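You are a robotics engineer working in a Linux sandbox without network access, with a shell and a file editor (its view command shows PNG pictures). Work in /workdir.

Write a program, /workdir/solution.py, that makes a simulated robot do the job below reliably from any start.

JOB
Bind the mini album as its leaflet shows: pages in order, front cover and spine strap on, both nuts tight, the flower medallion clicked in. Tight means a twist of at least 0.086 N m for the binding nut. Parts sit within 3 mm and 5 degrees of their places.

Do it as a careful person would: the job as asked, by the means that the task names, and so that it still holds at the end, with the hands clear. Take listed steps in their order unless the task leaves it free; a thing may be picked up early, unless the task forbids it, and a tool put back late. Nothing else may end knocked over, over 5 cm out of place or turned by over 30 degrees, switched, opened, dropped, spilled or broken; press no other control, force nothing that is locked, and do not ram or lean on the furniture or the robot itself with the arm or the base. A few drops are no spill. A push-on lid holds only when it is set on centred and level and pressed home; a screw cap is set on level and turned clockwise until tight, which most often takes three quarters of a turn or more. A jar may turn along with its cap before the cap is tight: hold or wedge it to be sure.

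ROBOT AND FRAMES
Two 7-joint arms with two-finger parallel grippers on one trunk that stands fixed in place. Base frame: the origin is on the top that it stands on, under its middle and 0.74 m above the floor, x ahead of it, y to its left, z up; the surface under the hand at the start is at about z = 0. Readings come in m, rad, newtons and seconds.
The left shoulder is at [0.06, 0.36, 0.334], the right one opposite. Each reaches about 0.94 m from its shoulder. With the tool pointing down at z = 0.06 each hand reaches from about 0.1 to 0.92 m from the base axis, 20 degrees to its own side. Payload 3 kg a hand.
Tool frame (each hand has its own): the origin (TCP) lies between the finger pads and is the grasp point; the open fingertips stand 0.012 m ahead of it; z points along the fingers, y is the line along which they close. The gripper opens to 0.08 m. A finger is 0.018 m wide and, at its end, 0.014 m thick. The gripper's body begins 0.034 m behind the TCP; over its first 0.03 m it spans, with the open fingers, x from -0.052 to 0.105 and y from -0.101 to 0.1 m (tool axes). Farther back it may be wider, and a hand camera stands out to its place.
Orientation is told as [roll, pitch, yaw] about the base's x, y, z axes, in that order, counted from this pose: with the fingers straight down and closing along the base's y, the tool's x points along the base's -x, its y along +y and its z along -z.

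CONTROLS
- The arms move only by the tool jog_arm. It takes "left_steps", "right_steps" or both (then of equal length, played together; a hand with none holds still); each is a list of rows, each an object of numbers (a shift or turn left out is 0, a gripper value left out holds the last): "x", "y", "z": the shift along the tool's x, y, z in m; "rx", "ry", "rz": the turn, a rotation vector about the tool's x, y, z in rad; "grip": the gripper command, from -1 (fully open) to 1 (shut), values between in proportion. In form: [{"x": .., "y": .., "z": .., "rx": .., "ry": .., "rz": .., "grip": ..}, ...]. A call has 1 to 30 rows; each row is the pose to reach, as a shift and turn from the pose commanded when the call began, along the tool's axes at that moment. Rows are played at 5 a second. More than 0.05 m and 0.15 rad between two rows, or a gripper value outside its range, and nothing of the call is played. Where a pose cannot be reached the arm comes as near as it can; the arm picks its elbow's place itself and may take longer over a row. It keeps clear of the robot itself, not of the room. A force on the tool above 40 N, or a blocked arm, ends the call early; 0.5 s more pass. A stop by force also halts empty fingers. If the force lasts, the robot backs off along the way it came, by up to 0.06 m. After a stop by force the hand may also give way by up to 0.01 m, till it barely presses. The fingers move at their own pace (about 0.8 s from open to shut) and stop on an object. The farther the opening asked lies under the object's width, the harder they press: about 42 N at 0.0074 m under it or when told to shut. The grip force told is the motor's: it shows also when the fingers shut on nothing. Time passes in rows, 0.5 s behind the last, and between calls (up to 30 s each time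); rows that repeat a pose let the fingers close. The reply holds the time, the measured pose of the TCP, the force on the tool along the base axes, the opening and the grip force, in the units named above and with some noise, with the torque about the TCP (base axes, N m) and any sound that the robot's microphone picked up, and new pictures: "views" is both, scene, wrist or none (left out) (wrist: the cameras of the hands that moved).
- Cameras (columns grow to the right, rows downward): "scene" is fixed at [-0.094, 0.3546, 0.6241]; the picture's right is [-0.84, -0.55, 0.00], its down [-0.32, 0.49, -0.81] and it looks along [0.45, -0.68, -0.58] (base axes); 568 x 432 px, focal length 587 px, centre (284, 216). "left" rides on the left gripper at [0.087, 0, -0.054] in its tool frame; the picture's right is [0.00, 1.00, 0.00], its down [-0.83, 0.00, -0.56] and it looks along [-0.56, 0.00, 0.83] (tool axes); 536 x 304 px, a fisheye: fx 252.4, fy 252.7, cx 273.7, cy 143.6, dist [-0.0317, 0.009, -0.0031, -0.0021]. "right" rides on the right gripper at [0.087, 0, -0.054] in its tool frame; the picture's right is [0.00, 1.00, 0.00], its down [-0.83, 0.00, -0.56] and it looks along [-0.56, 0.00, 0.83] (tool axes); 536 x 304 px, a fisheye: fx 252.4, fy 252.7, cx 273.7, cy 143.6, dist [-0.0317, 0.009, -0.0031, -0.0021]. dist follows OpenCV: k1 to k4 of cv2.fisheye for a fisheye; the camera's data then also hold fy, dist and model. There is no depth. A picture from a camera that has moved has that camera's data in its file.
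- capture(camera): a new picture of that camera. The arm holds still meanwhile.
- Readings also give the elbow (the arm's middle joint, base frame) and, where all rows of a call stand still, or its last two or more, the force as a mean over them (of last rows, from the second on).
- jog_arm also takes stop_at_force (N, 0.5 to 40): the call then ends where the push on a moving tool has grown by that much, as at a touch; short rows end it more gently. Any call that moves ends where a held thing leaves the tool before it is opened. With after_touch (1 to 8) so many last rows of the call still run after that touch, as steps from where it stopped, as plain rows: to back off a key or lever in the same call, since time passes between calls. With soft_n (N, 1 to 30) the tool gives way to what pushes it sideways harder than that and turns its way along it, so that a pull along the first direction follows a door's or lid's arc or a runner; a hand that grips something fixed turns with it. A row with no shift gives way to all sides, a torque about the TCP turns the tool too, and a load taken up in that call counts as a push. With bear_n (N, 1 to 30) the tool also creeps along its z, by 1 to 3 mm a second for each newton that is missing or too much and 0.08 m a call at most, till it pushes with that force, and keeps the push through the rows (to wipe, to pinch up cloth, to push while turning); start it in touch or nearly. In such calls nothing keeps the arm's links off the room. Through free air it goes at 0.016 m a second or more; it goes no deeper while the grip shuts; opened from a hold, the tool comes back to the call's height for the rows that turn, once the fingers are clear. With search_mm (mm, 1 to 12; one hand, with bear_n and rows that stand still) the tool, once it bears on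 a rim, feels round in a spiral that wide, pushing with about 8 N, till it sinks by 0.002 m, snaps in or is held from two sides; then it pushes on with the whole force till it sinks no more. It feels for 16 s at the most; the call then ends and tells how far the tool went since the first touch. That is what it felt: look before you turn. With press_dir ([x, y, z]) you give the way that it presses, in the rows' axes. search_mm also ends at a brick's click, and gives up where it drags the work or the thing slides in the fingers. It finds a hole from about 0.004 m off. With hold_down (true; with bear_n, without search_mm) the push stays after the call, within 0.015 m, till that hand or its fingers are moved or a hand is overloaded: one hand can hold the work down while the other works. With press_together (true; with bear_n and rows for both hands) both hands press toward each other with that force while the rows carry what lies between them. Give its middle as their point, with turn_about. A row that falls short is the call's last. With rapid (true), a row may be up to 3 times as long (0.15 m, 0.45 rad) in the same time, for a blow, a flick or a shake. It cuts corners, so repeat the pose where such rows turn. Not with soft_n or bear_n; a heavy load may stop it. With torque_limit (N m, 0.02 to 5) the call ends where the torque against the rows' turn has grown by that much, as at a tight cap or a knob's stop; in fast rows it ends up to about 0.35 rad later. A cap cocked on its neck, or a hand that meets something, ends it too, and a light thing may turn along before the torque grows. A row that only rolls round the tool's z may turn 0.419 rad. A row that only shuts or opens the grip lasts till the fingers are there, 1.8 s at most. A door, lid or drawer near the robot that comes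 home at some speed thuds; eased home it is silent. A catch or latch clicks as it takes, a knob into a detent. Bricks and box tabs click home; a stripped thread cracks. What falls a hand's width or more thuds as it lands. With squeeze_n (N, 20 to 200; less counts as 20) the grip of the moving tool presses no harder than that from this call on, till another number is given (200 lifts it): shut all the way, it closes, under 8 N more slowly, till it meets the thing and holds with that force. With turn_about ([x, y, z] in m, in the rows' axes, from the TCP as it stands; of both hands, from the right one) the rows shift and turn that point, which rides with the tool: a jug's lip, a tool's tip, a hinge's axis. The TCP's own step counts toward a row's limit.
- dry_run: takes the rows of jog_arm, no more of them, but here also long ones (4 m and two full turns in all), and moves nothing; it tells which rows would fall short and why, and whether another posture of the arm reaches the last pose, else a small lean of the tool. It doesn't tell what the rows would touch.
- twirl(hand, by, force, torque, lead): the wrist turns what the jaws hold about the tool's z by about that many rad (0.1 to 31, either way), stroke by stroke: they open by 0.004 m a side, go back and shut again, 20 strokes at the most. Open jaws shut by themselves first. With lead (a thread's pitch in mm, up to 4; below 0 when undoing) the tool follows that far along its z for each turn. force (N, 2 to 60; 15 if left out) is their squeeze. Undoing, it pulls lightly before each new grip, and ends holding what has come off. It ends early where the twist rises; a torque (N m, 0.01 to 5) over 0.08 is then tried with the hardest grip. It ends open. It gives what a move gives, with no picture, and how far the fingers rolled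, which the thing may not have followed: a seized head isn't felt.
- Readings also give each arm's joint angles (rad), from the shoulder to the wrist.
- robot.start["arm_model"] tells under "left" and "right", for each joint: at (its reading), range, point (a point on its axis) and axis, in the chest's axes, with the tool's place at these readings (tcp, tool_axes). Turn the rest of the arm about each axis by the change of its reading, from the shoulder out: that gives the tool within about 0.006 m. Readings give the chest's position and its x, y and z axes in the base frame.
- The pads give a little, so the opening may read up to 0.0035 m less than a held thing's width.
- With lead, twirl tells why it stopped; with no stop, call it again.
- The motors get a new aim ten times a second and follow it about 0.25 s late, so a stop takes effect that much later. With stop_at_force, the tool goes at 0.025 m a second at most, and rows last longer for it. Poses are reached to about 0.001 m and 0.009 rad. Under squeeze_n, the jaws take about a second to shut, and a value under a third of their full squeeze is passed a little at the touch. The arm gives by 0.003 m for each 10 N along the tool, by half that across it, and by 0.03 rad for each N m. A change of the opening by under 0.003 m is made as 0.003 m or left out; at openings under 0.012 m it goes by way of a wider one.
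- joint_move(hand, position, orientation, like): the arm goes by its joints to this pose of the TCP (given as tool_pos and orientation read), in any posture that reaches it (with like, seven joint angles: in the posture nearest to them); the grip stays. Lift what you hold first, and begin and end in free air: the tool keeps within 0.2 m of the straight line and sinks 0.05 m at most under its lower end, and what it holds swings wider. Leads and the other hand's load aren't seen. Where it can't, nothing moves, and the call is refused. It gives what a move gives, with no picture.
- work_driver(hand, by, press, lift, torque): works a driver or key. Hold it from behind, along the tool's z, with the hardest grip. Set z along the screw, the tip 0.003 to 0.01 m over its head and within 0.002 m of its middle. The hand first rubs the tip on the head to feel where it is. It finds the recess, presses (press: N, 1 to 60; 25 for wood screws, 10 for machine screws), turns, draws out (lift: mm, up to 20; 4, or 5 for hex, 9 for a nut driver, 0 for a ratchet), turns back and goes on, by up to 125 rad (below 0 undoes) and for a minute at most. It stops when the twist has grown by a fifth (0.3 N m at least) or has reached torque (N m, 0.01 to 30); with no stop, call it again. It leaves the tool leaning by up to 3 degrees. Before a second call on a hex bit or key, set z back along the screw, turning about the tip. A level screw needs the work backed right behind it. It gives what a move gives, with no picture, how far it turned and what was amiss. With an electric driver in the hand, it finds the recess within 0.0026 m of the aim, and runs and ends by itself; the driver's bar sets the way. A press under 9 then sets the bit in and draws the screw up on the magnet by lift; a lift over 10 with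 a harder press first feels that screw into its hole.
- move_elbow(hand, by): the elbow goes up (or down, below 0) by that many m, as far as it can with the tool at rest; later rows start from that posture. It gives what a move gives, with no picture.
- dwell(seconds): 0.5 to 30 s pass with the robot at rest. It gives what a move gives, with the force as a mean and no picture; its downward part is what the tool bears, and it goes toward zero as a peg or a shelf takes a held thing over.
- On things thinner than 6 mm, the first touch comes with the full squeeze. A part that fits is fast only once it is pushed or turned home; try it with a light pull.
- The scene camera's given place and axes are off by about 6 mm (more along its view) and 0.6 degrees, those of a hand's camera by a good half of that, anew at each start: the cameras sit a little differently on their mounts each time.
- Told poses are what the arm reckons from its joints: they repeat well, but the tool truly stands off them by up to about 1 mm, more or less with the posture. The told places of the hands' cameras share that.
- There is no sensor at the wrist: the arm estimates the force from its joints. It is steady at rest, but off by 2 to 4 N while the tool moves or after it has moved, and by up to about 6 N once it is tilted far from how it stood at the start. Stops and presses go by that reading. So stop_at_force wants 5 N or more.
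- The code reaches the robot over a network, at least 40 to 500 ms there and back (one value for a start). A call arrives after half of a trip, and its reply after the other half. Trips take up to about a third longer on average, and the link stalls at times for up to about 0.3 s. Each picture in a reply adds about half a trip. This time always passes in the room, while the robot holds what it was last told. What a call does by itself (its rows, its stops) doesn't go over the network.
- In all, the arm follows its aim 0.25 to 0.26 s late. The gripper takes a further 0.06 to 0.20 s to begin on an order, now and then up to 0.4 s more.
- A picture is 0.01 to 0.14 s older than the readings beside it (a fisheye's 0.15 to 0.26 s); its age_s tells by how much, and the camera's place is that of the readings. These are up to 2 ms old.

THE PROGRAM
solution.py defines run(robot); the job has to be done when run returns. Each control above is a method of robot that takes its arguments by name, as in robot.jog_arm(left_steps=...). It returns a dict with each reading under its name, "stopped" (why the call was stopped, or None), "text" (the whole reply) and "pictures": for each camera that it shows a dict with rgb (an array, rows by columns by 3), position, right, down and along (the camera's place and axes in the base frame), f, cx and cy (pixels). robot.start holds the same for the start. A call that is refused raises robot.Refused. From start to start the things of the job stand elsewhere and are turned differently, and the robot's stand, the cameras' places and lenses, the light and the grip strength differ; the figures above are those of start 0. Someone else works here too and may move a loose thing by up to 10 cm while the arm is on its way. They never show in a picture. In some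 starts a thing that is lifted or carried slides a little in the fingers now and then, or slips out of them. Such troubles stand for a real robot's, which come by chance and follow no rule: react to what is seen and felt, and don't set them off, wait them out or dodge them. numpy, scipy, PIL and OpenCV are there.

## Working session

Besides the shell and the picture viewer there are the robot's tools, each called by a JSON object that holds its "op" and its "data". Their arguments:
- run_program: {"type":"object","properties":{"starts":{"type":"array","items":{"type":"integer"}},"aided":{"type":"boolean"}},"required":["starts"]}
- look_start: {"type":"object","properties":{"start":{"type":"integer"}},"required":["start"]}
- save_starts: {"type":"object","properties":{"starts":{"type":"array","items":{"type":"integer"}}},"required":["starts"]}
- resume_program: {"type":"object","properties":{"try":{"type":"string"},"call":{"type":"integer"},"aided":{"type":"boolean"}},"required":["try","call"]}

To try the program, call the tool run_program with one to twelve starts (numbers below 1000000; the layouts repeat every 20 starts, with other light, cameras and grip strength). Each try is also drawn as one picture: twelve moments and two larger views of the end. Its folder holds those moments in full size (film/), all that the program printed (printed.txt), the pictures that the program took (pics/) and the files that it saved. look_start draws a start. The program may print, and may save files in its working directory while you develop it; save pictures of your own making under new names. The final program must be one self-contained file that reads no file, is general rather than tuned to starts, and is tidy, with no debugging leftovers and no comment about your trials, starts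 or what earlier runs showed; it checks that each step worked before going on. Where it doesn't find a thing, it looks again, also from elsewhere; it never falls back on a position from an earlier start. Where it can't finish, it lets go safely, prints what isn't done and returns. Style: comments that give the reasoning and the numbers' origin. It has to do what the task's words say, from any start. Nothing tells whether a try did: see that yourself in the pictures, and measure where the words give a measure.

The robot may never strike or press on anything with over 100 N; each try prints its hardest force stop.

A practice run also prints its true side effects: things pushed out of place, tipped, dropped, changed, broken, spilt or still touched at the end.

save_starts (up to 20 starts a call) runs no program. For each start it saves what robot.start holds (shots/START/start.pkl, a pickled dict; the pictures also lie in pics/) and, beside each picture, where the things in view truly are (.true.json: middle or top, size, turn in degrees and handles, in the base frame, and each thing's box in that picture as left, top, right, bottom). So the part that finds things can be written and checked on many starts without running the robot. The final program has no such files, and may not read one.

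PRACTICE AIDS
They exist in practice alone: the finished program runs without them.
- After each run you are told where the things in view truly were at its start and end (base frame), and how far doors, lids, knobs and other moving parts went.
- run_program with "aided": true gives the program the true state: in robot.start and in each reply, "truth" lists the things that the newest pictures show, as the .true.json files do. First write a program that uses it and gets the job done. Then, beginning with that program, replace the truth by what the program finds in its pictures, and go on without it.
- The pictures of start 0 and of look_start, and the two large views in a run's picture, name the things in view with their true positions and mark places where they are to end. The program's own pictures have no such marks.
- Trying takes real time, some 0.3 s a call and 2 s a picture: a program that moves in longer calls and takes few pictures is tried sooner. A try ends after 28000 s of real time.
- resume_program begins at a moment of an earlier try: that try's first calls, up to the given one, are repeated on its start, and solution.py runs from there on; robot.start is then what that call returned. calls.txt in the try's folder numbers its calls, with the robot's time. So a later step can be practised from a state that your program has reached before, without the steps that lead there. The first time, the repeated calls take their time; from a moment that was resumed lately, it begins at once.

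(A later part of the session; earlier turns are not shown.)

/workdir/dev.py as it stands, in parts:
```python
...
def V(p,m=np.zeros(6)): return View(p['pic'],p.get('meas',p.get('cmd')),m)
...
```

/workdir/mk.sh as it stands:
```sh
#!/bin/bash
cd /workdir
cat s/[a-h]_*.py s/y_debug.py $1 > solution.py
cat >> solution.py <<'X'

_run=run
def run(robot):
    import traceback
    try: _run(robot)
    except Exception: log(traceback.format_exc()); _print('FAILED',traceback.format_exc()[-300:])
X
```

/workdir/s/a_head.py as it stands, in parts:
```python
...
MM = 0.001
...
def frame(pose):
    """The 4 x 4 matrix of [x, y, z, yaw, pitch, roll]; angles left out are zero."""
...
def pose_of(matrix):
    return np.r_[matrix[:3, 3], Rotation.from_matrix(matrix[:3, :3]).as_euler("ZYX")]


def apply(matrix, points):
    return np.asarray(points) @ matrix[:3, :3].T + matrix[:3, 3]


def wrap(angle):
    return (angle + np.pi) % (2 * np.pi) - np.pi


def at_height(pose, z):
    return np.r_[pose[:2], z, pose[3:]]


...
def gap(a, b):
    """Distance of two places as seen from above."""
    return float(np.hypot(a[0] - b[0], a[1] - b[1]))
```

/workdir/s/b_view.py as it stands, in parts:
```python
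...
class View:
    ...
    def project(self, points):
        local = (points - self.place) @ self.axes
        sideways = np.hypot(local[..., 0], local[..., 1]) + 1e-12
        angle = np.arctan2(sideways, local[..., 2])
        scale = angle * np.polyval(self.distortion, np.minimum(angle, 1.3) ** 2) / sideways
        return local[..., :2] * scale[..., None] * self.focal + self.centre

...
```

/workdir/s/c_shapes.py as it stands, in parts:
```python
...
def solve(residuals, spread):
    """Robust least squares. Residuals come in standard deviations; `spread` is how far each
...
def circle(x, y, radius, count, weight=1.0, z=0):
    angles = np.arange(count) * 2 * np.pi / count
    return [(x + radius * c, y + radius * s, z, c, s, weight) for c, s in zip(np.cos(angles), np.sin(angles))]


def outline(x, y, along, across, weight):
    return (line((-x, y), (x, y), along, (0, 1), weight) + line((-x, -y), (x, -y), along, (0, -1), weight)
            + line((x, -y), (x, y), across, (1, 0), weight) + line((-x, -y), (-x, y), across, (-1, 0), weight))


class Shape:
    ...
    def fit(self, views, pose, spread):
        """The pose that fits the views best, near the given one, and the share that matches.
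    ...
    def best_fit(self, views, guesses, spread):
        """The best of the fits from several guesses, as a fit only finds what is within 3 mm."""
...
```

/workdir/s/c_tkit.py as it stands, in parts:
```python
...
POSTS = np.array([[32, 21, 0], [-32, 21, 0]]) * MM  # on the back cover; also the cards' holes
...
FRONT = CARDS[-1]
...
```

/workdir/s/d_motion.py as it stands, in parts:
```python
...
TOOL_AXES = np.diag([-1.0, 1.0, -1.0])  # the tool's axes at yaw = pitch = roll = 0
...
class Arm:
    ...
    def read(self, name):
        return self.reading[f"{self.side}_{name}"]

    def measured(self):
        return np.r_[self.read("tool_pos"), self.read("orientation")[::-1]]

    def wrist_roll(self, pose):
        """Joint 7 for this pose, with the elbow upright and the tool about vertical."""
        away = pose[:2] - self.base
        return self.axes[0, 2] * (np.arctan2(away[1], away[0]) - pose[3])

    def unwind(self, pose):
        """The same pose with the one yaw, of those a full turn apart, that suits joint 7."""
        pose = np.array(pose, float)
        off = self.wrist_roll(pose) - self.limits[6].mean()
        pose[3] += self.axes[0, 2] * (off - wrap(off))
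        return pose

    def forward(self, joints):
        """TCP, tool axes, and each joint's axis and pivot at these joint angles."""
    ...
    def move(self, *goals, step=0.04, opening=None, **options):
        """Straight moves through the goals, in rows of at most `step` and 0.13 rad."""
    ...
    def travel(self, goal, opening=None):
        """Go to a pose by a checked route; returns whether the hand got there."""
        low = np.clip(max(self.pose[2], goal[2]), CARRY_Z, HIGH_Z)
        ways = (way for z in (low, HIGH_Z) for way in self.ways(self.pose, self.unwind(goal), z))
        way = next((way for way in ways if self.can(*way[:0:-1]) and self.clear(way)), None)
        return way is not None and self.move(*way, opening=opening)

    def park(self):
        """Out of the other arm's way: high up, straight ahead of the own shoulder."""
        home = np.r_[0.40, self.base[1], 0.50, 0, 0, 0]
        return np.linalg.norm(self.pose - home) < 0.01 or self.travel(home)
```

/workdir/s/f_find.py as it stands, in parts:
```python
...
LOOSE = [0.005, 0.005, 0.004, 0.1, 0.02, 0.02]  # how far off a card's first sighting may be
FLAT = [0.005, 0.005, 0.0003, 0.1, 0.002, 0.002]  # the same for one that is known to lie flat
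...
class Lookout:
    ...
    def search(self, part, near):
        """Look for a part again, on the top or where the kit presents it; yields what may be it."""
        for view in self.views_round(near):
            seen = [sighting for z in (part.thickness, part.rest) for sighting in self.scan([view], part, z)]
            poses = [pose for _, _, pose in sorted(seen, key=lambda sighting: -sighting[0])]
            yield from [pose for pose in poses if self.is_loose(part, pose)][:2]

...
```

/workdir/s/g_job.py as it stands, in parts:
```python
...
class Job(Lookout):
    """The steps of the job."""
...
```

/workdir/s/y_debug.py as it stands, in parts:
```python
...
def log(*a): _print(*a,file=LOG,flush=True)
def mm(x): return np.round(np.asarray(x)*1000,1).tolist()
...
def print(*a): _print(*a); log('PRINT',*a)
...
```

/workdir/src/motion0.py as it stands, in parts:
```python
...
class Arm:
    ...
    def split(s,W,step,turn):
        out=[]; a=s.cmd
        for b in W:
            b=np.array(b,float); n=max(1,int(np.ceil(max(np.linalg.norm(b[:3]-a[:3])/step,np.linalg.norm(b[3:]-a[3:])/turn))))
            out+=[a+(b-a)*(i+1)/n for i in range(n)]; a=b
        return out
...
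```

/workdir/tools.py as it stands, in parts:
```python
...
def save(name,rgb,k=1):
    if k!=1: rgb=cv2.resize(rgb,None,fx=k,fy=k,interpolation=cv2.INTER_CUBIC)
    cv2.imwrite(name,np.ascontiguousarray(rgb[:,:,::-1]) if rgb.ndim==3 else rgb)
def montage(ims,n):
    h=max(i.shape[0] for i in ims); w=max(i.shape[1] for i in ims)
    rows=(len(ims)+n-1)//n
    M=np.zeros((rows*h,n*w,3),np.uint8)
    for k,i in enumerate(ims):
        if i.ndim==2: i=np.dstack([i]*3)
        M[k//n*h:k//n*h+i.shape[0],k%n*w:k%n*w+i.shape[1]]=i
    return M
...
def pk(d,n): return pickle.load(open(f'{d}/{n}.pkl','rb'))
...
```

```bash
cd /workdir; cat > s/z_4.py <<'E'

def upright(h,pose):
    pose=h.unwind(pose); roll = h.wrist_roll(pose)
    joints = np.array([roll + h.axes[0, 2] * pose[3], 0.3, 0, 2.0, 0, 1.0, roll])
    wanted, free = frame(pose)[:3, :3] @ TOOL_AXES, [0, 1, 3, 4, 5, 6]
    for _ in range(25):
        tcp, tool, axes, pivots = h.forward(joints)
        miss = np.r_[pose[:3] - tcp, Rotation.from_matrix(wanted @ tool.T).as_rotvec()]
        if np.linalg.norm(miss) < 0.2 * MM: break
        jacobian = np.c_[np.cross(axes, tcp - pivots), axes].T[:, free]
        step = np.linalg.solve(jacobian.T @ jacobian + 1e-4 * np.eye(6), jacobian.T @ miss)
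        joints[free] += step * min(1, 0.5 / np.abs(step).max())
    return joints
def run(robot):
    J=Job(robot); R,L=J.right,J.left
    def st(h,tag): log(tag,'t%.1f'%h.reading['time'],h.side,mm(h.measured()),'q',h.read('joint angles'),'E',h.read('elbow'),'up',np.round(upright(h,h.pose),2).tolist(),[l for l in h.reading['text'].split('\n') if not l.startswith(('left','right','chest','time'))])
    def jm(h,pose):
        pose=h.unwind(np.array(pose,float))
        try:
            h.reading=robot.joint_move(hand=h.side,position=pose[:3].tolist(),orientation=[pose[5],pose[4],float(wrap(pose[3]))],like=upright(h,pose).tolist())
            h.pose=pose; st(h,'JM')
        except robot.Refused as e: log('REFUSED',mm(pose),e)
    def el(h,by=0.3):
        try: h.reading=robot.move_elbow(hand=h.side,by=by); st(h,'EL')
        except robot.Refused as e: log('REFUSED el',e)
    for h in J.hands: h.park(); st(h,'park')
    el(R); jm(R,R.pose); jm(L,L.pose)
    jm(R,[.168,.124,.17,-.344,0,0])
    R.move(at_height(R.pose,.07)); st(R,'down')
    R.travel(np.array([.156,-.062,.065,.17,0,0])); st(R,'album')
    el(R)
    R.travel(np.array([.22,-.09,.05,.3,0,0])); st(R,'album2')
    el(R)
    R.move(at_height(R.pose,.17)); st(R,'up')
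    jm(R,[.4,-.36,.5,0,0,0])
    R.travel(np.array([.168,.124,.07,-.344,0,0])); st(R,'jogged')
    el(R); el(R)
    R.move(at_height(R.pose,.17)); st(R,'up')
    jm(R,R.pose)
    jm(R,[.4,-.36,.5,0,0,0])
    jm(L,[.22,-.12,.19,-2.7,.2,0])
    for i in range(2):
        L.travel(np.array([.35,0,.18,0,.15,0])); st(L,'v2')
        L.travel(np.array([.22,-.12,.19,-2.7,.2,0])); st(L,'v7')
    el(L)
    L.travel(np.array([.16,-.08,.065,.17,0,0])); st(L,'album')
    el(L); el(L)
    L.move(at_height(L.pose,.17)); jm(L,[.4,.36,.5,0,0,0])
E
./mk.sh s/z_4.py
```

```text
(no output)
```

{"op": "run_program", "data": {"starts": [19], "aided": true}}

```text
start 19: the program ran to its end; ended at 80 s after 40 calls; force stops 0; side effects: none; picture: runs/039_start19/film.png
truly, at the start (base frame, m): album back cover middle [0.159, -0.081, 0.012], turned -80.0 degrees; album page middle [0.313, -0.33, 0.017], turned -94.0 degrees; album page middle [0.339, 0.021, 0.017], turned -94.0 degrees; album page middle [0.32, -0.242, 0.017], turned -94.0 degrees; album page middle [0.333, -0.066, 0.017], turned -94.0 degrees; album front cover middle [0.326, -0.154, 0.018], turned -94.0 degrees; spine strap middle [0.17, 0.124, 0.021], turned -110.0 degrees; binding nut middle [0.123, -0.171, 0.014], turned 86.0 degrees; binding nut middle [0.119, -0.221, 0.014], turned 86.0 degrees; flower medallion middle [0.153, 0.077, 0.02], turned -110.0 degrees; album leaflet middle [0.515, -0.095, 0.133], turned -89.0 degrees; brush glue middle [0.345, 0.22, 0.068], turned -90.0 degrees; page board middle [0.326, -0.154, 0.008], turned -94.0 degrees; inked core middle [0.28, 0.22, 0.02], turned -90.0 degrees; navy card back middle [0.352, 0.29, 0.019], turned -90.0 degrees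; right layer board middle [0.275, 0.255, 0.022], turned -90.0 degrees
truly, at the end (base frame, m): album back cover middle [0.159, -0.081, 0.012], turned -80.0 degrees; album page middle [0.313, -0.33, 0.017], turned -94.0 degrees; album page middle [0.339, 0.021, 0.017], turned -94.0 degrees; album page middle [0.32, -0.242, 0.017], turned -94.0 degrees; album page middle [0.333, -0.066, 0.017], turned -94.0 degrees; album front cover middle [0.326, -0.154, 0.018], turned -94.0 degrees; spine strap middle [0.17, 0.124, 0.021], turned -110.0 degrees; binding nut middle [0.123, -0.171, 0.014], turned 86.0 degrees; binding nut middle [0.119, -0.221, 0.014], turned 86.0 degrees; flower medallion middle [0.153, 0.077, 0.02], turned -110.0 degrees; charm leaflet middle [0.534, 0.46, 0.133], turned -90.0 degrees; brush glue middle [0.345, 0.22, 0.068], turned -90.0 degrees
```

```bash
cd /workdir; cat runs/039_start19/log.txt | cut -c1-400
```

```text
park t3.2 left [399.0, 359.8, 500.4, 0.0, 0.0, -2.0] q [0.342, -0.703, -0.23, 2.265, -0.147, 1.567, 0.166] E [-0.069, 0.4259, 0.6269] up [-0.0, -0.68, 0.0, 2.27, 0.0, 1.55, -0.0] []
park t5.6 right [399.6, -360.3, 500.4, 0.0, 0.0, 0.0] q [-0.002, -0.677, 0.0, 2.267, 0.002, 1.552, -0.002] E [-0.074, -0.36, 0.632] up [0.0, -0.68, 0.0, 2.27, 0.0, 1.55, 0.0] []
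EL t6.4 right [399.7, -360.2, 500.1, 0.0, 0.0, 0.0] q [-0.002, -0.677, 0.0, 2.267, 0.002, 1.552, -0.002] E [-0.074, -0.36, 0.632] up [0.0, -0.68, 0.0, 2.27, 0.0, 1.55, 0.0] []
JM t7.2 right [399.7, -360.2, 500.2, 0.0, 0.0, 0.0] q [-0.002, -0.677, 0.0, 2.267, 0.002, 1.552, -0.002] E [-0.074, -0.36, 0.632] up [0.0, -0.68, 0.0, 2.27, 0.0, 1.55, 0.0] []
JM t8.5 left [399.7, 359.5, 499.9, 0.0, 2.0, 0.0] q [0.0, -0.677, 0.0, 2.267, 0.0, 1.553, 0.002] E [-0.0741, 0.36, 0.6318] up [-0.0, -0.68, 0.0, 2.27, 0.0, 1.55, -0.0] []
JM t11.5 right [168.1, 123.7, 169.6, -338.0, -2.0, 0.0] q [1.316, 0.106, 0.035, 2.409, -0.009, 0.625, 1.696] E [0.0859, -0.247, 0.6391] up [1.35, 0.11, 0.0, 2.41, -0.0, 0.63, 1.7] []
down t12.9 right [167.4, 123.9, 69.7, -347.0, 0.0, 0.0] q [1.312, 0.354, 0.035, 2.402, -0.035, 0.384, 1.724] E [0.105, -0.178, 0.602] up [1.35, 0.35, 0.0, 2.4, -0.0, 0.39, 1.7] []
album t15.5 right [155.6, -61.9, 65.1, 169.0, 0.0, 2.0] q [1.127, 0.059, 0.115, 2.974, -0.051, 0.108, 1.126] E [0.0938, -0.265, 0.6452] up [1.26, 0.06, 0.0, 2.97, -0.0, 0.11, 1.09] []
EL t16.3 right [155.7, -61.7, 65.2, 169.0, 0.0, 2.0] q [1.127, 0.059, 0.117, 2.974, -0.051, 0.108, 1.126] E [0.0938, -0.265, 0.6452] up [1.26, 0.06, 0.0, 2.97, -0.0, 0.11, 1.09] []
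album2 t18.1 right [220.1, -90.0, 49.7, 299.0, 2.0, 2.0] q [0.97, 0.134, 0.044, 2.957, -0.068, 0.051, 0.784] E [0.127, -0.2559, 0.6362] up [1.04, 0.13, 0.0, 2.96, -0.0, 0.05, 0.74] []
EL t18.9 right [220.0, -90.0, 49.8, 299.0, 2.0, 2.0] q [0.972, 0.134, 0.044, 2.957, -0.068, 0.051, 0.784] E [0.127, -0.2559, 0.6362] up [1.04, 0.13, 0.0, 2.96, -0.0, 0.05, 0.74] []
up t20.3 right [219.5, -90.4, 170.2, 297.0, 2.0, 4.0] q [0.984, -0.412, 0.065, 2.986, 0.052, 0.567, 0.702] E [0.0269, -0.3999, 0.657] up [1.04, -0.41, 0.0, 2.98, -0.0, 0.57, 0.74] []
JM t22.6 right [400.0, -359.9, 500.3, 3.0, -5.0, 0.0] q [0.0, -0.679, 0.0, 2.269, 0.0, 1.546, -0.003] E [-0.074, -0.3599, 0.6322] up [0.0, -0.68, 0.0, 2.27, 0.0, 1.55, 0.0] []
jogged t27.8 right [168.2, 123.6, 69.9, -346.0, 0.0, 2.0] q [-0.894, -0.541, 2.334, 2.349, 0.803, 0.543, 1.136] E [-0.0261, -0.1579, 0.5749] up [1.35, 0.35, 0.0, 2.4, -0.0, 0.39, 1.7] []
EL t29.0 right [168.1, 123.7, 69.9, -344.0, 0.0, 2.0] q [-1.182, -0.426, 2.601, 2.379, 0.517, 0.442, 1.328] E [0.026, -0.1641, 0.593] up [1.35, 0.35, 0.0, 2.4, -0.0, 0.39, 1.7] []
EL t30.1 right [168.2, 123.9, 70.0, -344.0, 0.0, 2.0] q [-1.381, -0.384, 2.779, 2.393, 0.34, 0.407, 1.452] E [0.0529, -0.1681, 0.5981] up [1.35, 0.35, 0.0, 2.4, -0.0, 0.39, 1.7] []
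up t31.4 right [168.5, 123.6, 170.1, -344.0, 0.0, 2.0] q [-0.998, -0.15, 2.36, 2.407, 0.18, 0.634, 1.566] E [0.052, -0.24, 0.6379] up [1.35, 0.11, 0.0, 2.41, -0.0, 0.63, 1.7] []
JM t35.9 right [168.3, 124.3, 170.5, -346.0, 0.0, 1.0] q [1.279, 0.106, 0.072, 2.407, -0.012, 0.627, 1.705] E [0.0881, -0.2479, 0.6399] up [1.35, 0.11, 0.0, 2.41, -0.0, 0.63, 1.7] []
JM t39.0 right [400.1, -360.1, 500.0, -2.0, 2.0, 0.0] q [0.002, -0.675, -0.002, 2.265, -0.002, 1.552, 0.003] E [-0.073, -0.36, 0.6319] up [0.0, -0.68, 0.0, 2.27, 0.0, 1.55, 0.0] []
JM t41.7 left [219.6, -119.8, 189.8, -2697.0, 201.0, 2.0] q [1.237, 0.106, 0.056, 2.335, -0.3, 0.756, -1.178] E [0.0929, 0.249, 0.6391] up [1.29, 0.11, 0.0, 2.33, -0.29, 0.76, -1.19] []
v2 t47.9 left [350.0, 0.5, 179.7, 2.0, 152.0, 2.0] q [1.009, 0.04, -0.145, 2.442, 0.171, 0.77, 0.735] E [0.12, 0.2872, 0.6469] up [0.86, 0.04, 0.0, 2.44, 0.16, 0.77, 0.74] []
v7 t54.1 left [219.9, -120.1, 190.2, -2697.0, 197.0, 2.0] q [1.189, 0.105, 0.103, 2.335, -0.302, 0.756, -1.178] E [0.095, 0.2499, 0.6399] up [1.29, 0.11, 0.0, 2.33, -0.29, 0.76, -1.19] []
v2 t60.3 left [350.1, 0.3, 180.3, 2.0, 151.0, -2.0] q [0.969, 0.037, -0.105, 2.442, 0.173, 0.768, 0.733] E [0.1202, 0.288, 0.647] up [0.86, 0.04, 0.0, 2.44, 0.16, 0.77, 0.74] []
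v7 t66.5 left [220.2, -119.7, 190.2, -2702.0, 199.0, -2.0] q [1.045, 0.11, 0.246, 2.332, -0.325, 0.764, -1.168] E [0.1001, 0.251, 0.639] up [1.29, 0.11, 0.0, 2.33, -0.29, 0.76, -1.19] []
EL t67.4 left [220.2, -119.7, 190.2, -2700.0, 199.0, -2.0] q [1.045, 0.11, 0.246, 2.332, -0.325, 0.764, -1.168] E [0.1001, 0.251, 0.639] up [1.29, 0.11, 0.0, 2.33, -0.29, 0.76, -1.19] []
album t74.0 left [159.9, -80.4, 65.3, 169.0, 0.0, 2.0] q [1.203, 0.291, 0.124, 2.545, -0.119, 0.311, 1.604] E [0.1111, 0.1981, 0.613] up [1.35, 0.29, 0.0, 2.55, 0.0, 0.3, 1.52] []
EL t74.8 left [160.1, -80.3, 65.3, 169.0, 0.0, 2.0] q [1.203, 0.291, 0.124, 2.545, -0.119, 0.311, 1.604] E [0.111, 0.199, 0.613] up [1.35, 0.29, 0.0, 2.55, 0.0, 0.3, 1.52] []
EL t75.7 left [160.1, -80.3, 65.3, 169.0, 0.0, 2.0] q [1.203, 0.291, 0.124, 2.545, -0.119, 0.311, 1.604] E [0.1118, 0.1991, 0.613] up [1.35, 0.29, 0.0, 2.55, 0.0, 0.3, 1.52] []
JM t80.0 left [399.9, 360.0, 500.1, 2.0, -3.0, 2.0] q [0.002, -0.679, -0.002, 2.269, -0.002, 1.548, 0.003] E [-0.0742, 0.3602, 0.632] up [-0.0, -0.68, 0.0, 2.27, 0.0, 1.55, -0.0] []
```

```bash
cd /workdir; for d in runs/038_start{2,4,6,12,13,15,16,19,30}; do echo $d; grep -E "see_load (binding|flower)" $d/log.txt | python3 -c "
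import sys,re,ast
for l in sys.stdin:
    m=re.search(r'see_load (\w+).* held (\[.*?\]) at (\[.*?\]) share (\S+) (\(.*)',l)
    if not m: continue
    h,a,T=ast.literal_eval(m[2]),ast.literal_eval(m[3]),ast.literal_eval(m[5])
    if 23.9<a[2]<38 and T[1][2]>15: print('  ',m[1],a[2],T[4][1],'d %.1f %.1f'%(a[0]-T[1][0],a[1]-T[1][1]),'tilt',round((h[4]**2+h[5]**2)**.5),T[3],end=';')
"; echo; done
```

```text
runs/038_start2
   binding 34.1 34.0 d 0.4 0.8 tilt 252 0;   binding 36.1 36.0 d 1.7 5.1 tilt 250 9;   binding 35.9 36.0 d 2.0 4.9 tilt 250 6;   binding 35.5 35.0 d 1.3 4.8 tilt 250 4;   binding 35.7 34.0 d 1.1 4.6 tilt 250 2;   binding 35.4 34.0 d 2.0 4.7 tilt 250 0;   binding 35.3 34.0 d 1.9 4.8 tilt 250 0;   binding 35.6 34.0 d 1.5 4.5 tilt 250 0;
runs/038_start4
   binding 34.3 34.0 d -0.7 0.6 tilt 2 0;   binding 34.5 34.0 d -0.7 0.7 tilt 4 0;   flower 24.5 28.0 d 1.0 0.4 tilt 5 0;
runs/038_start6
   binding 36.7 36.0 d -0.3 1.5 tilt 250 3;   binding 34.5 34.0 d -0.4 1.7 tilt 250 0;   binding 34.6 34.0 d 1.4 0.3 tilt 256 0;   flower 25.0 28.0 d 0.2 0.2 tilt 8 0;
runs/038_start12
   binding 34.2 34.0 d 0.1 -0.7 tilt 246 0;   binding 34.4 34.0 d -0.2 0.0 tilt 250 0;   flower 24.6 28.0 d -1.0 -0.1 tilt 246 1;
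runs/038_start13
   binding 34.7 34.0 d -0.1 -0.5 tilt 251 1;   binding 35.0 34.0 d -0.3 -1.9 tilt 351 0;
runs/038_start15
   binding 34.3 34.0 d 0.0 -0.2 tilt 249 0;   binding 34.3 34.0 d 0.6 0.3 tilt 251 0;   flower 25.0 29.0 d 0.5 -0.5 tilt 3 2;
runs/038_start16
   binding 33.8 34.0 d 0.3 0.3 tilt 2 0;   binding 34.9 34.0 d -1.6 0.5 tilt 7 0;   flower 24.7 28.0 d 0.6 -0.6 tilt 2 2;
runs/038_start19
   binding 34.1 34.0 d 0.8 -0.2 tilt 250 0;   binding 35.9 35.0 d -1.3 3.4 tilt 249 1;   binding 35.2 34.0 d -1.2 2.7 tilt 249 0;   binding 35.2 34.0 d -1.6 2.9 tilt 249 0;   binding 35.2 34.0 d -1.6 3.1 tilt 249 0;   binding 35.2 34.0 d -2.0 2.8 tilt 249 0;   binding 35.2 34.0 d -2.4 3.3 tilt 249 0;   binding 35.3 34.0 d -1.2 2.9 tilt 249 0;
runs/038_start30
   binding 34.4 34.0 d 1.3 0.1 tilt 261 0;   binding 34.3 34.0 d 0.5 0.4 tilt 249 0;   flower 24.7 28.0 d 0.2 -0.3 tilt 7 0;
```

```bash
cd /workdir; n=$(grep -n "CHECKPOINT nut1" runs/038_start2/log.txt | cut -d: -f1); sed -n "$n,\$p" runs/038_start2/log.txt | cut -c1-210 | head -24; cat tools.py; cat > t26.py <<'E'
from dev import *
d='runs/038_start19'
ims=[]
for n in ('v123','v125','v126','v127'):
    p=pk(d,n); print(n,np.round(p['meas']*1000,1),[(t['name'],t['centre'],t['yaw'],t['tilt']) for t in p['truth'] if t['name'] in('binding nut','album back cover')]); 
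    ims.append(cv2.resize(p['pic']['rgb'][90:260,170:380],None,fx=3,fy=3,interpolation=cv2.INTER_CUBIC))
from PIL import Image
Image.fromarray(np.vstack([np.hstack(ims[:2]),np.hstack(ims[2:])])).save('v/a.png')
E
python t26.py
```

```text
CHECKPOINT nut1 1231.8
put_in None
  v141 t1240 left [219.5, -119.9, 190.0, -2702.0, 199.0, 2.0] q3 0.39 open 0.0799 F [0.6, 1.2, 1.0] Mz 0.08 g 0.0
  v142 t1247 left [111.1, -221.7, 64.7, -1573.0, -250.0, -2.0] q3 0.07 open 0.0304 F [0.1, 0.1, 2.4] Mz 0.03 g 0.0
sight binding nut [117.5, -217.3, 20.0, -0.0, -0.0, -0.0]
  v143 t1252 left [161.4, -221.8, 64.7, -1573.0, -250.0, -2.0] q3 0.12 open 0.0304 F [-0.5, 0.3, 0.1] Mz 0.06 g 0.1
sight binding nut [118.4, -217.3, 20.0, -0.0, 0.0, -0.0]
triangulate [117.6, -218.9, 18.7, 0.0, 0.0, -0.0] 1.0
close_in binding nut ('left', [-1570.8, -250.0], [117.5, -217.3, 20.0, 0.0, -0.0, -0.0], ('T', [117.0, -218.0, 14.0], -2897, 0, [8.0, 20.0]))
  v144 t1264 left [117.8, -217.4, 25.3, -1564.0, -250.0, -2.0] q3 0.06 open 0.0152 F [-0.2, -0.5, 2.3] Mz 0.17 g 17.6
see_load binding nut held [-2.6, 0.4, -4.8, 1564.2, -0.3, 250.0] at [118.2, -216.1, 20.0, 0.0, -0.0, -0.0] share 1.00 ('T', [117.0, -218.0, 14.0], -2880, 0, [8.0, 20.0])
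  v145 t1271 left [163.6, -107.4, 65.0, -1679.0, -2.0, 0.0] q3 0.07 open 0.0152 F [0.3, 0.3, 0.4] Mz 0.02 g 18.0
see_album [164.0, -87.9, -131.3] share 0.72 ('T', [163.0, -88.0, 12.0], -122, 0, [0.0, 24.0])
see_load binding nut held [-2.6, 0.4, -4.9, 1564.2, -0.3, 250.0] at [164.3, -104.9, 60.1, -114.8, -0.3, 248.0] share 1.00 ('T', [163.0, -106.0, 54.0], -3002, 14, [46.0, 61.0])
  v146 t1277 left [134.8, -63.6, 57.1, -1693.0, -250.0, -5.0] q3 0.32 open 0.0152 F [0.6, -0.4, 1.4] Mz 0.1 g 18.1
see_load binding nut held [-2.6, 0.4, -4.9, 1564.2, -0.3, 250.0] at [135.4, -62.4, 51.7, -129.7, 2.9, -0.0] share 1.00 ('T', [134.0, -64.0, 46.0], -3019, 1, [40.0, 51.0])
  v147 t1284 left [135.1, -65.1, 39.9, -1693.0, -258.0, -4.0] q3 0.28 open 0.0152 F [1.6, -1.5, 3.9] Mz -0.02 g 17.9
see_load binding nut held [-2.2, 0.4, -3.3, 1564.2, -0.3, 250.0] at [135.7, -63.9, 36.1, -129.5, 1.9, -8.0] share 1.00 ('T', [134.0, -69.0, 29.0], -3019, 9, [22.0, 36.0])
  v148 t1294 left [134.4, -63.3, 39.5, -1695.0, -253.0, 0.0] q3 0.27 open 0.0152 F [-1.8, -0.7, 6.2] Mz 0.12 g 17.5
see_load binding nut held [-2.1, 0.4, -3.2, 1564.2, -0.3, 250.0] at [135.0, -62.1, 35.9, -130.5, -2.0, -3.0] share 1.00 ('T', [133.0, -67.0, 29.0], -3019, 6, [22.0, 36.0])
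  v149 t1304 left [132.7, -65.4, 39.2, -1694.0, -260.0, -2.0] q3 0.28 open 0.0152 F [-0.6, 0.1, 4.9] Mz 0.11 g 17.6
see_load binding nut held [-2.2, 0.4, -3.2, 1564.2, -0.3, 250.0] at [133.3, -64.2, 35.5, -130.0, -0.1, -10.0] share 1.00 ('T', [132.0, -69.0, 29.0], -3019, 4, [22.0, 35.0])
  v150 t1315 left [135.5, -65.6, 39.1, -1698.0, -251.0, -2.0] q3 0.27 open 0.0152 F [-0.9, -2.5, 6.1] Mz 0.09 g 18.2
see_load binding nut held [-2.1, 0.4, -2.9, 1564.2, -0.3, 250.0] at [136.1, -64.4, 35.7, -134.0, -0.0, -1.0] share 1.00 ('T', [135.0, -69.0, 28.0], -3019, 2, [22.0, 34.0])
import pickle, json, numpy as np, cv2
def load(s): return pickle.load(open(f'/workdir/shots/{s}/start.pkl','rb'))
def truth(s):
    out={}
    for c in ['scene','right','left']:
        for t in json.load(open(f'/workdir/shots/{s}/pics/000_{c}.true.json'))['things']:
            out[(t['name'],tuple(t['centre']))]=t
    return list(out.values())
def save(name,rgb,k=1):
    if k!=1: rgb=cv2.resize(rgb,None,fx=k,fy=k,interpolation=cv2.INTER_CUBIC)
    cv2.imwrite(name,np.ascontiguousarray(rgb[:,:,::-1]) if rgb.ndim==3 else rgb)
def montage(ims,n):
    h=max(i.shape[0] for i in ims); w=max(i.shape[1] for i in ims)
    rows=(len(ims)+n-1)//n
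    M=np.zeros((rows*h,n*w,3),np.uint8)
    for k,i in enumerate(ims):
        if i.ndim==2: i=np.dstack([i]*3)
        M[k//n*h:k//n*h+i.shape[0],k%n*w:k%n*w+i.shape[1]]=i
    return M
import glob
def last(pat='*'): return sorted(glob.glob(f'/workdir/runs/*start{pat}'))[-1]
def pk(d,n): return pickle.load(open(f'{d}/{n}.pkl','rb'))
def show(d,names,n=3,k=1.2,out='v/a.png',crop=None):
    ims=[]
    for x in names:
        p=list(pk(d,x)['pictures'].values())[0]; im=p['rgb']
        if 'dist' in p: im=im[::-1,::-1]
        if crop: im=im[crop[0]:crop[1],crop[2]:crop[3]]
        im=cv2.resize(im,None,fx=k,fy=k,interpolation=cv2.INTER_CUBIC); cv2.putText(im,x,(5,20),0,0.6,(255,255,0),2); ims.append(im)
    save(out,montage(ims,n))
def showc(d,names,n=3,k=1.0,out='/workdir/v/a.png'):
    ims=[]
    for x in names:
        try: p=pk(d,x)['pic']
        except Exception as e: continue
        im=p['rgb'][::-1,::-1]
        im=cv2.resize(im,None,fx=k,fy=k,interpolation=cv2.INTER_CUBIC); cv2.putText(im,x,(5,20),0,0.6,(255,255,0),2); ims.append(im)
    save(out,montage(ims,n))
v123 [ 121.3 -169.7   25.8 -786.  -248.    -3. ] [('album back cover', [0.157, -0.087, 0.012], -83.0, 0), ('binding nut', [0.123, -0.171, 0.014], 86.0, 0), ('binding nut', [0.186, -0.062, 0.023], 61.0, 0)]
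v125 [ 122.2  -70.5   58.4 -927.  -248.    -6. ] [('album back cover', [0.157, -0.087, 0.012], -83.0, 0), ('binding nut', [0.123, -0.072, 0.046], 78.0, 0), ('binding nut', [0.186, -0.062, 0.023], 61.0, 0)]
v126 [ 123.2  -70.7   41.7 -927.  -248.    -5. ] [('album back cover', [0.161, -0.088, 0.013], -79.0, 1), ('binding nut', [0.125, -0.074, 0.029], 101.0, 1), ('binding nut', [0.188, -0.062, 0.024], 65.0, 1)]
v127 [ 123.3  -69.4   40.9 -927.  -250.    -7. ] [('album back cover', [0.162, -0.085, 0.012], -76.0, 0), ('binding nut', [0.125, -0.072, 0.028], 104.0, 0), ('binding nut', [0.187, -0.057, 0.023], 69.0, 0)]
```

View /workdir/v/a.png

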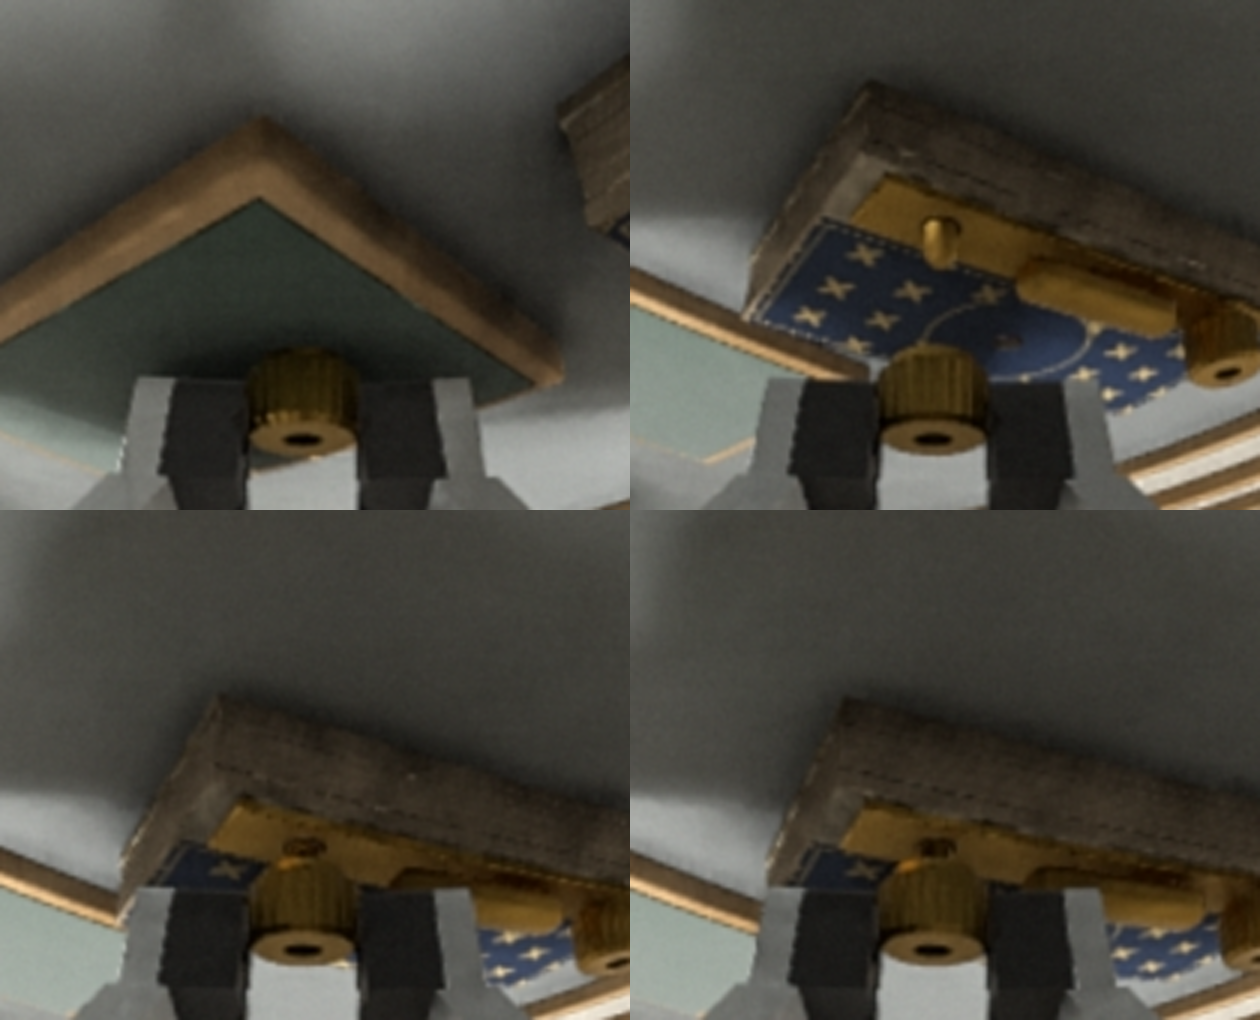

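```bash
cd /workdir; cat > t26.py <<'E'
from dev import *
for d,ns in (('runs/038_start19',range(124,130)),('runs/038_start2',range(145,152)),('runs/038_start13',range(126,129))):
  for n in ns:
    p=pk(d,'v%03d'%n); v=V(p,p['mount'])
    a=[t for t in p['truth'] if t['name']=='album back cover'][0]
    T=frame([*a['centre'][:2],FRONT.seat,np.radians(a['yaw']+90)])
    pose,share=FRONT.shape.best_fit([v],[T@frame([x*MM,y*MM,0]) for x in (0,-3,3) for y in (0,-3,3)],FLAT)
    pose2,share2=FRONT.shape.fit([v],pose,LOOSE)
    nut=min((t for t in p['truth'] if t['name']=='binding nut'),key=lambda t:gap(t['centre'],p['meas']))
    print(d[-7:],n,'album d',(pose_of(pose)-pose_of(T))[[0,1,3]]*1e3,'%.2f'%share,'loose',(pose_of(pose2)-pose_of(T))*1e3,'%.2f'%share2,'post-nut(held)',(apply(pose,POSTS[1])-(v.hand@p['held'])[:3,3])*1e3,a['tilt'],nut['tilt'],nut['centre'], p['pic']['position']-v.place)
E
python t26.py
```

```text
start19 124 album d [0.6  0.   0.31] 0.72 loose [ 0.6   0.11  0.48 -1.61  3.23 -0.42] 0.72 post-nut(held) [-46.45  31.28 -44.62] 0 14 [0.169, -0.101, 0.054] [-0. -0.  0.]
start19 125 album d [ 0.96 -0.38  2.05] 0.78 loose [ 0.67  0.03  0.45 -2.48  3.24  3.39] 0.75 post-nut(held) [  0.92  -0.1  -37.3 ] 0 0 [0.123, -0.072, 0.046] [-0. -0.  0.]
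start19 126 album d [ 0.49 -0.81  5.63] 0.50 loose [ 2.07 -2.65 -0.19 27.78 -5.04  4.17] 0.44 post-nut(held) [  2.29  -3.9  -20.21] 1 1 [0.125, -0.074, 0.029] [-0. -0.  0.]
start19 127 album d [ 1.07 -0.29 16.78] 0.50 loose [  1.86  -1.52  -0.65  38.78 -18.2   21.73] 0.50 post-nut(held) [  2.94  -3.95 -19.87] 0 0 [0.125, -0.072, 0.028] [-0. -0.  0.]
start19 128 album d [ 0.23 -0.3  26.7 ] 0.44 loose [-0.77  0.96  1.41 11.25  7.07  8.61] 0.34 post-nut(held) [  1.47  -3.76 -19.38] 0 0 [0.124, -0.074, 0.028] [-0. -0.  0.]
start19 129 album d [-0.03  0.23 11.94] 0.59 loose [ -2.14   2.84   1.97 -26.28  16.01  13.3 ] 0.56 post-nut(held) [  1.93  -3.84 -19.62] 0 0 [0.126, -0.074, 0.028] [-0. -0.  0.]
_start2 145 album d [ 0.98  0.13 -9.13] 0.69 loose [ 0.98  0.14  0.06 -9.03 -0.08 -3.36] 0.72 post-nut(held) [-29.3   42.05 -44.81] 0 14 [0.163, -0.106, 0.054] [-0. -0. -0.]
_start2 146 album d [ 1.08 -0.2  -7.71] 0.69 loose [ 1.11 -0.07  0.27 -9.72  0.86  6.69] 0.62 post-nut(held) [ -0.29  -0.86 -36.24] 0 1 [0.134, -0.064, 0.046] [-0. -0. -0.]
_start2 147 album d [-2.19  0.46 35.87] 0.38 loose [-1.68  1.82  1.66 17.91 21.67 41.33] 0.38 post-nut(held) [ -4.73  -8.   -18.64] 9 9 [0.134, -0.069, 0.029] [-0. -0. -0.]
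_start2 148 album d [-1.76  0.76 73.33] 0.44 loose [-1.65  2.13  1.21 11.17 23.14 15.49] 0.44 post-nut(held) [ -5.45  -8.71 -19.93] 6 6 [0.133, -0.067, 0.029] [-0. -0. -0.]
_start2 149 album d [-3.98 -4.77  6.57] 0.47 loose [ -3.86  -6.45  -1.74  12.86   7.67 -27.03] 0.59 post-nut(held) [ -5.46 -11.05 -21.02] 4 4 [0.132, -0.069, 0.029] [-0. -0. -0.]
_start2 150 album d [  2.48  -4.03 -20.43] 0.62 loose [  2.37  -5.    -0.71 -19.22   5.58 -21.23] 0.56 post-nut(held) [  1.84  -8.33 -20.3 ] 1 2 [0.135, -0.069, 0.028] [-0. -0. -0.]
_start2 151 album d [0.65 0.62 6.25] 0.47 loose [  0.85   2.85   1.33 -33.68  33.6  -30.67] 0.31 post-nut(held) [ -0.53  -4.58 -19.82] 0 0 [0.133, -0.07, 0.028] [-0. -0. -0.]
start13 126 album d [-0.46 -1.    2.3 ] 0.75 loose [-0.49 -0.95  0.79  3.34  2.44 -4.4 ] 0.75 post-nut(held) [ 31.85   6.26 -44.09] 0 20 [0.185, -0.097, 0.055] [-0.    0.01  0.  ]
start13 127 album d [-0.76 -1.36  1.3 ] 0.72 loose [-0.74 -1.37  1.23 -1.5  -5.92 -1.34] 0.69 post-nut(held) [ -0.7   -0.71 -35.86] 0 0 [0.218, -0.092, 0.046] [-0.    0.01  0.  ]
start13 128 album d [-0.36 -0.75  0.26] 0.62 loose [-0.36 -0.68  1.5   0.6  -1.47 -0.57] 0.62 post-nut(held) [ -0.29   0.46 -18.37] 0 0 [0.217, -0.093, 0.028] [-0.    0.01  0.  ]
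```

```bash
cd /workdir; cat > t26.py <<'E'
from dev import *
ims=[]
for d,n in (('runs/038_start19',125),('runs/038_start19',127),('runs/038_start2',146),('runs/038_start2',147)):
    p=pk(d,'v%03d'%n); v=V(p,p['mount'])
    a=[t for t in p['truth'] if t['name']=='album back cover'][0]
    T=frame([*a['centre'][:2],FRONT.seat,np.radians(a['yaw']+90)])
    k=3; im=cv2.resize(np.clip(p['pic']['rgb']*1.8,0,255).astype(np.uint8),None,fx=k,fy=k,interpolation=cv2.INTER_CUBIC)
    def dots(P,c):
        for q in v.project(P): cv2.circle(im,tuple(np.round((q+.5)*k-.5).astype(int).tolist()),1,c,-1)
    dots(apply(T,np.c_[FRONT.shape.spots[:,:2],np.zeros(len(FRONT.shape.spots))]),(255,0,0))
    dots(apply(T,np.array(outline(50,29,40,20,1))[:,:3]*MM),(255,0,0))
    nut=min((t for t in p['truth'] if t['name']=='binding nut'),key=lambda t:gap(t['centre'],p['meas']))
    c=np.array(circle(0,0,8,40))[:,:3]*MM
    dots(c+nut['centre']+[0,0,.006],(0,255,0)); dots(apply(v.hand@p['held'],c),(0,200,255))
    ims.append(im[90*k:260*k,170*k:380*k])
save('v/a.png',montage(ims,2))
E
python t26.py
```

```text
(no output)
```

View /workdir/v/a.png

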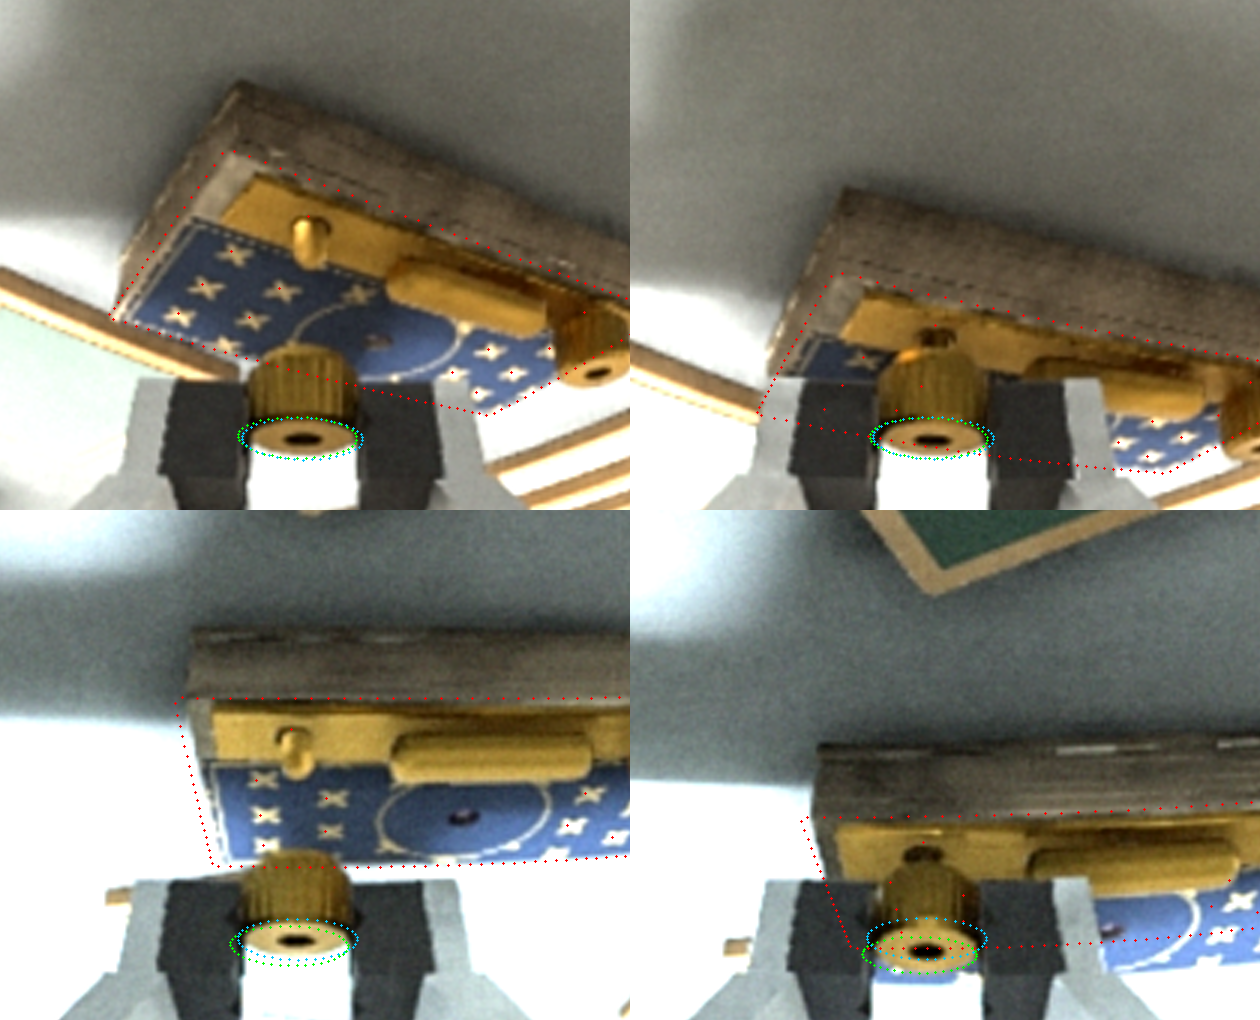

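```bash
cd /workdir; grep -v -E "^sight|^triang" runs/038_start9/log.txt | sed -n 22,52p | cut -c1-330; grep -c slipped runs/038*/printed.txt; grep -n -i -E "stop|force" runs/038_start9/calls.txt | cut -c1-200 | head -30
```

```text
CHECKPOINT survey 138.3
survey
  v012 t145 right [374.6, -292.5, 65.5, -29.0, -12.0, -5.0] q3 0.31 open 0.0719 F [-1.0, -0.9, 0.2] Mz -0.02 g 0.0
close_in red page ('right', [0.0, 0.0], [379.3, -291.9, 18.3, -26.6, 0.0, 0.0], ('T', [379.0, -292.0, 17.0], -35, 0, [16.0, 19.0]))
  v013 t159 right [375.8, -291.8, 26.2, -32.0, -5.0, -3.0] q3 -0.04 open 0.0572 F [0.1, -0.8, 1.9] Mz 0.06 g 17.8
see_load red page held [3.4, -0.1, -7.9, 0.2, -1.6, 2.1] at [379.3, -292.0, 18.3, -31.8, -6.6, -0.9] share 0.95 ('T', [379.0, -292.0, 17.0], -35, 0, [16.0, 19.0])
  JOG False row 17 (right hand): the held thing left the tool; the comm [148.8, -60.4, 65.0, 1281.5, 0.0, 0.0] [151.6, -61.4, 65.6, 1248.0, -2.0, 0.0] [-0.7, -0.5, 0.0] []
PRINT A step did not work out: the right hand did not get to [0.15, -0.06, 0.06, 1.28]
  v014 t189 left [219.9, -121.1, 190.6, -2705.0, 204.0, 7.0] q3 0.68 open 0.0801 F [-0.2, 1.4, -0.5] Mz -0.03 g 0.0
see_album [229.5, -104.6, 1281.3] share 0.97 ('T', [231.0, -104.0, 12.0], 1274, 0, [0.0, 24.0])
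  v015 t196 left [152.1, -63.3, 65.0, -1897.0, 0.0, 7.0] q3 0.52 open 0.0719 F [0.2, 1.1, 1.1] Mz 0.04 g 0.0
  v016 t201 left [167.6, -69.9, 65.0, -2034.0, 0.0, 7.0] q3 0.53 open 0.0719 F [-2.2, 0.1, 0.0] Mz -0.07 g 0.0
close_in red page ('left', [3141.6, 0.0], [168.9, -64.8, 2.8, 1107.9, 0.0, 0.0], ('T', [169.0, -65.0, 1.0], 1100, 0, [0.0, 3.0]))
  JOG False row 1 (left hand): the force on the tool passed its limit a [166.5, -67.0, 12.3, -2034.9, 6.0, -7.0] [168.4, -70.1, 14.5, -2039.0, 6.0, 0.0] [-1.6, 1.7, 1.1] []
  v017 t215 left [168.4, -70.1, 14.6, -2037.0, 6.0, 0.0] q3 0.36 open 0.0572 F [-1.4, 2.1, 0.7] Mz 0.02 g 0.1
see_load red page held [-3.8, -5.7, -12.2, -3105.0, 7.5, -1.6] at [165.1, -64.1, 2.5, 1141.2, 1.5, -1.8] share 0.88 ('T', [165.0, -64.0, 1.0], 1134, 0, [0.0, 3.0])
  v018 t224 left [307.7, -151.3, 65.6, -1897.0, -4.0, 3.0] q3 0.47 open 0.0572 F [-0.8, 1.2, -0.4] Mz 0.04 g 0.0
see_album [223.1, -103.1, 1271.3] share 0.93 ('T', [224.0, -103.0, 12.0], 1274, 0, [0.0, 24.0])
see_load red page held [-3.8, -5.7, -12.2, -3105.0, 7.5, -1.6] at [303.6, -145.9, 53.4, 1281.1, 11.6, -4.5] share 0.28 ('T', [381.0, -204.0, 17.0], -35, 0, [16.0, 19.0])
  v019 t231 left [226.5, -107.8, 53.9, -1904.0, 4.0, 5.0] q3 0.47 open 0.0572 F [-0.1, 1.0, 0.2] Mz 0.12 g 0.1
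see_load red page held [-3.8, -5.7, -12.2, -3105.0, 7.5, -1.6] at [222.4, -102.3, 41.7, 1274.1, 3.7, -6.7] share 0.25 ('T', [165.0, -64.0, 1.0], 1134, 0, [0.0, 3.0])
  v020 t241 left [227.3, -108.7, 33.7, -1904.0, 8.0, -5.0] q3 0.43 open 0.0572 F [-1.2, 0.5, 0.3] Mz 0.26 g 0.1
see_load red page held [-3.8, -5.7, -12.2, -3105.0, 7.5, -1.6] at [223.1, -103.1, 21.6, 1274.2, -0.7, 3.1] share 0.33 ('T', [165.0, -64.0, 1.0], 1134, 0, [0.0, 3.0])
  v021 t253 left [227.2, -109.0, 21.1, -1904.0, 8.0, -5.0] q3 0.40 open 0.0572 F [-0.6, -1.4, -0.1] Mz 0.25 g 0.1
see_load red page held [5.7, -4.5, -17.5, -3115.6, -7.7, 23.3] at [221.0, -112.7, 3.6, 1263.6, -15.8, 28.1] share 0.40 ('T', [165.0, -64.0, 1.0], 1134, 0, [0.0, 3.0])
  v022 t264 left [219.6, -115.9, 65.0, -1876.0, -5.0, 5.0] q3 0.49 open 0.0722 F [-0.1, 0.0, -0.1] Mz 0.06 g 0.1
  v023 t269 left [163.0, -67.3, 64.2, -1991.0, 0.0, 7.0] q3 0.53 open 0.0722 F [-0.3, -0.6, -0.4] Mz 0.05 g 0.1
close_in red page ('left', [3141.6, 0.0], [165.1, -64.1, 2.2, 1141.3, 0.0, 0.0], ('T', [165.0, -64.0, 1.0], 1134, 0, [0.0, 3.0]))
PRINT A step did not work out: the red page lies beside its place
  v024 t278 left [219.4, -119.1, 189.7, -2696.0, 204.0, 0.0] q3 0.80 open 0.0801 F [-1.2, 1.3, 0.4] Mz -0.13 g 0.1
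see_album [222.8, -103.0, 1271.7] share 0.97 ('T', [224.0, -103.0, 12.0], 1274, 0, [0.0, 24.0])
runs/038_start0/printed.txt:0
runs/038_start12/printed.txt:0
runs/038_start13/printed.txt:0
runs/038_start14/printed.txt:0
runs/038_start15/printed.txt:0
runs/038_start16/printed.txt:0
runs/038_start19/printed.txt:0
runs/038_start2/printed.txt:0
runs/038_start30/printed.txt:0
runs/038_start4/printed.txt:0
runs/038_start6/printed.txt:0
runs/038_start9/printed.txt:0
```

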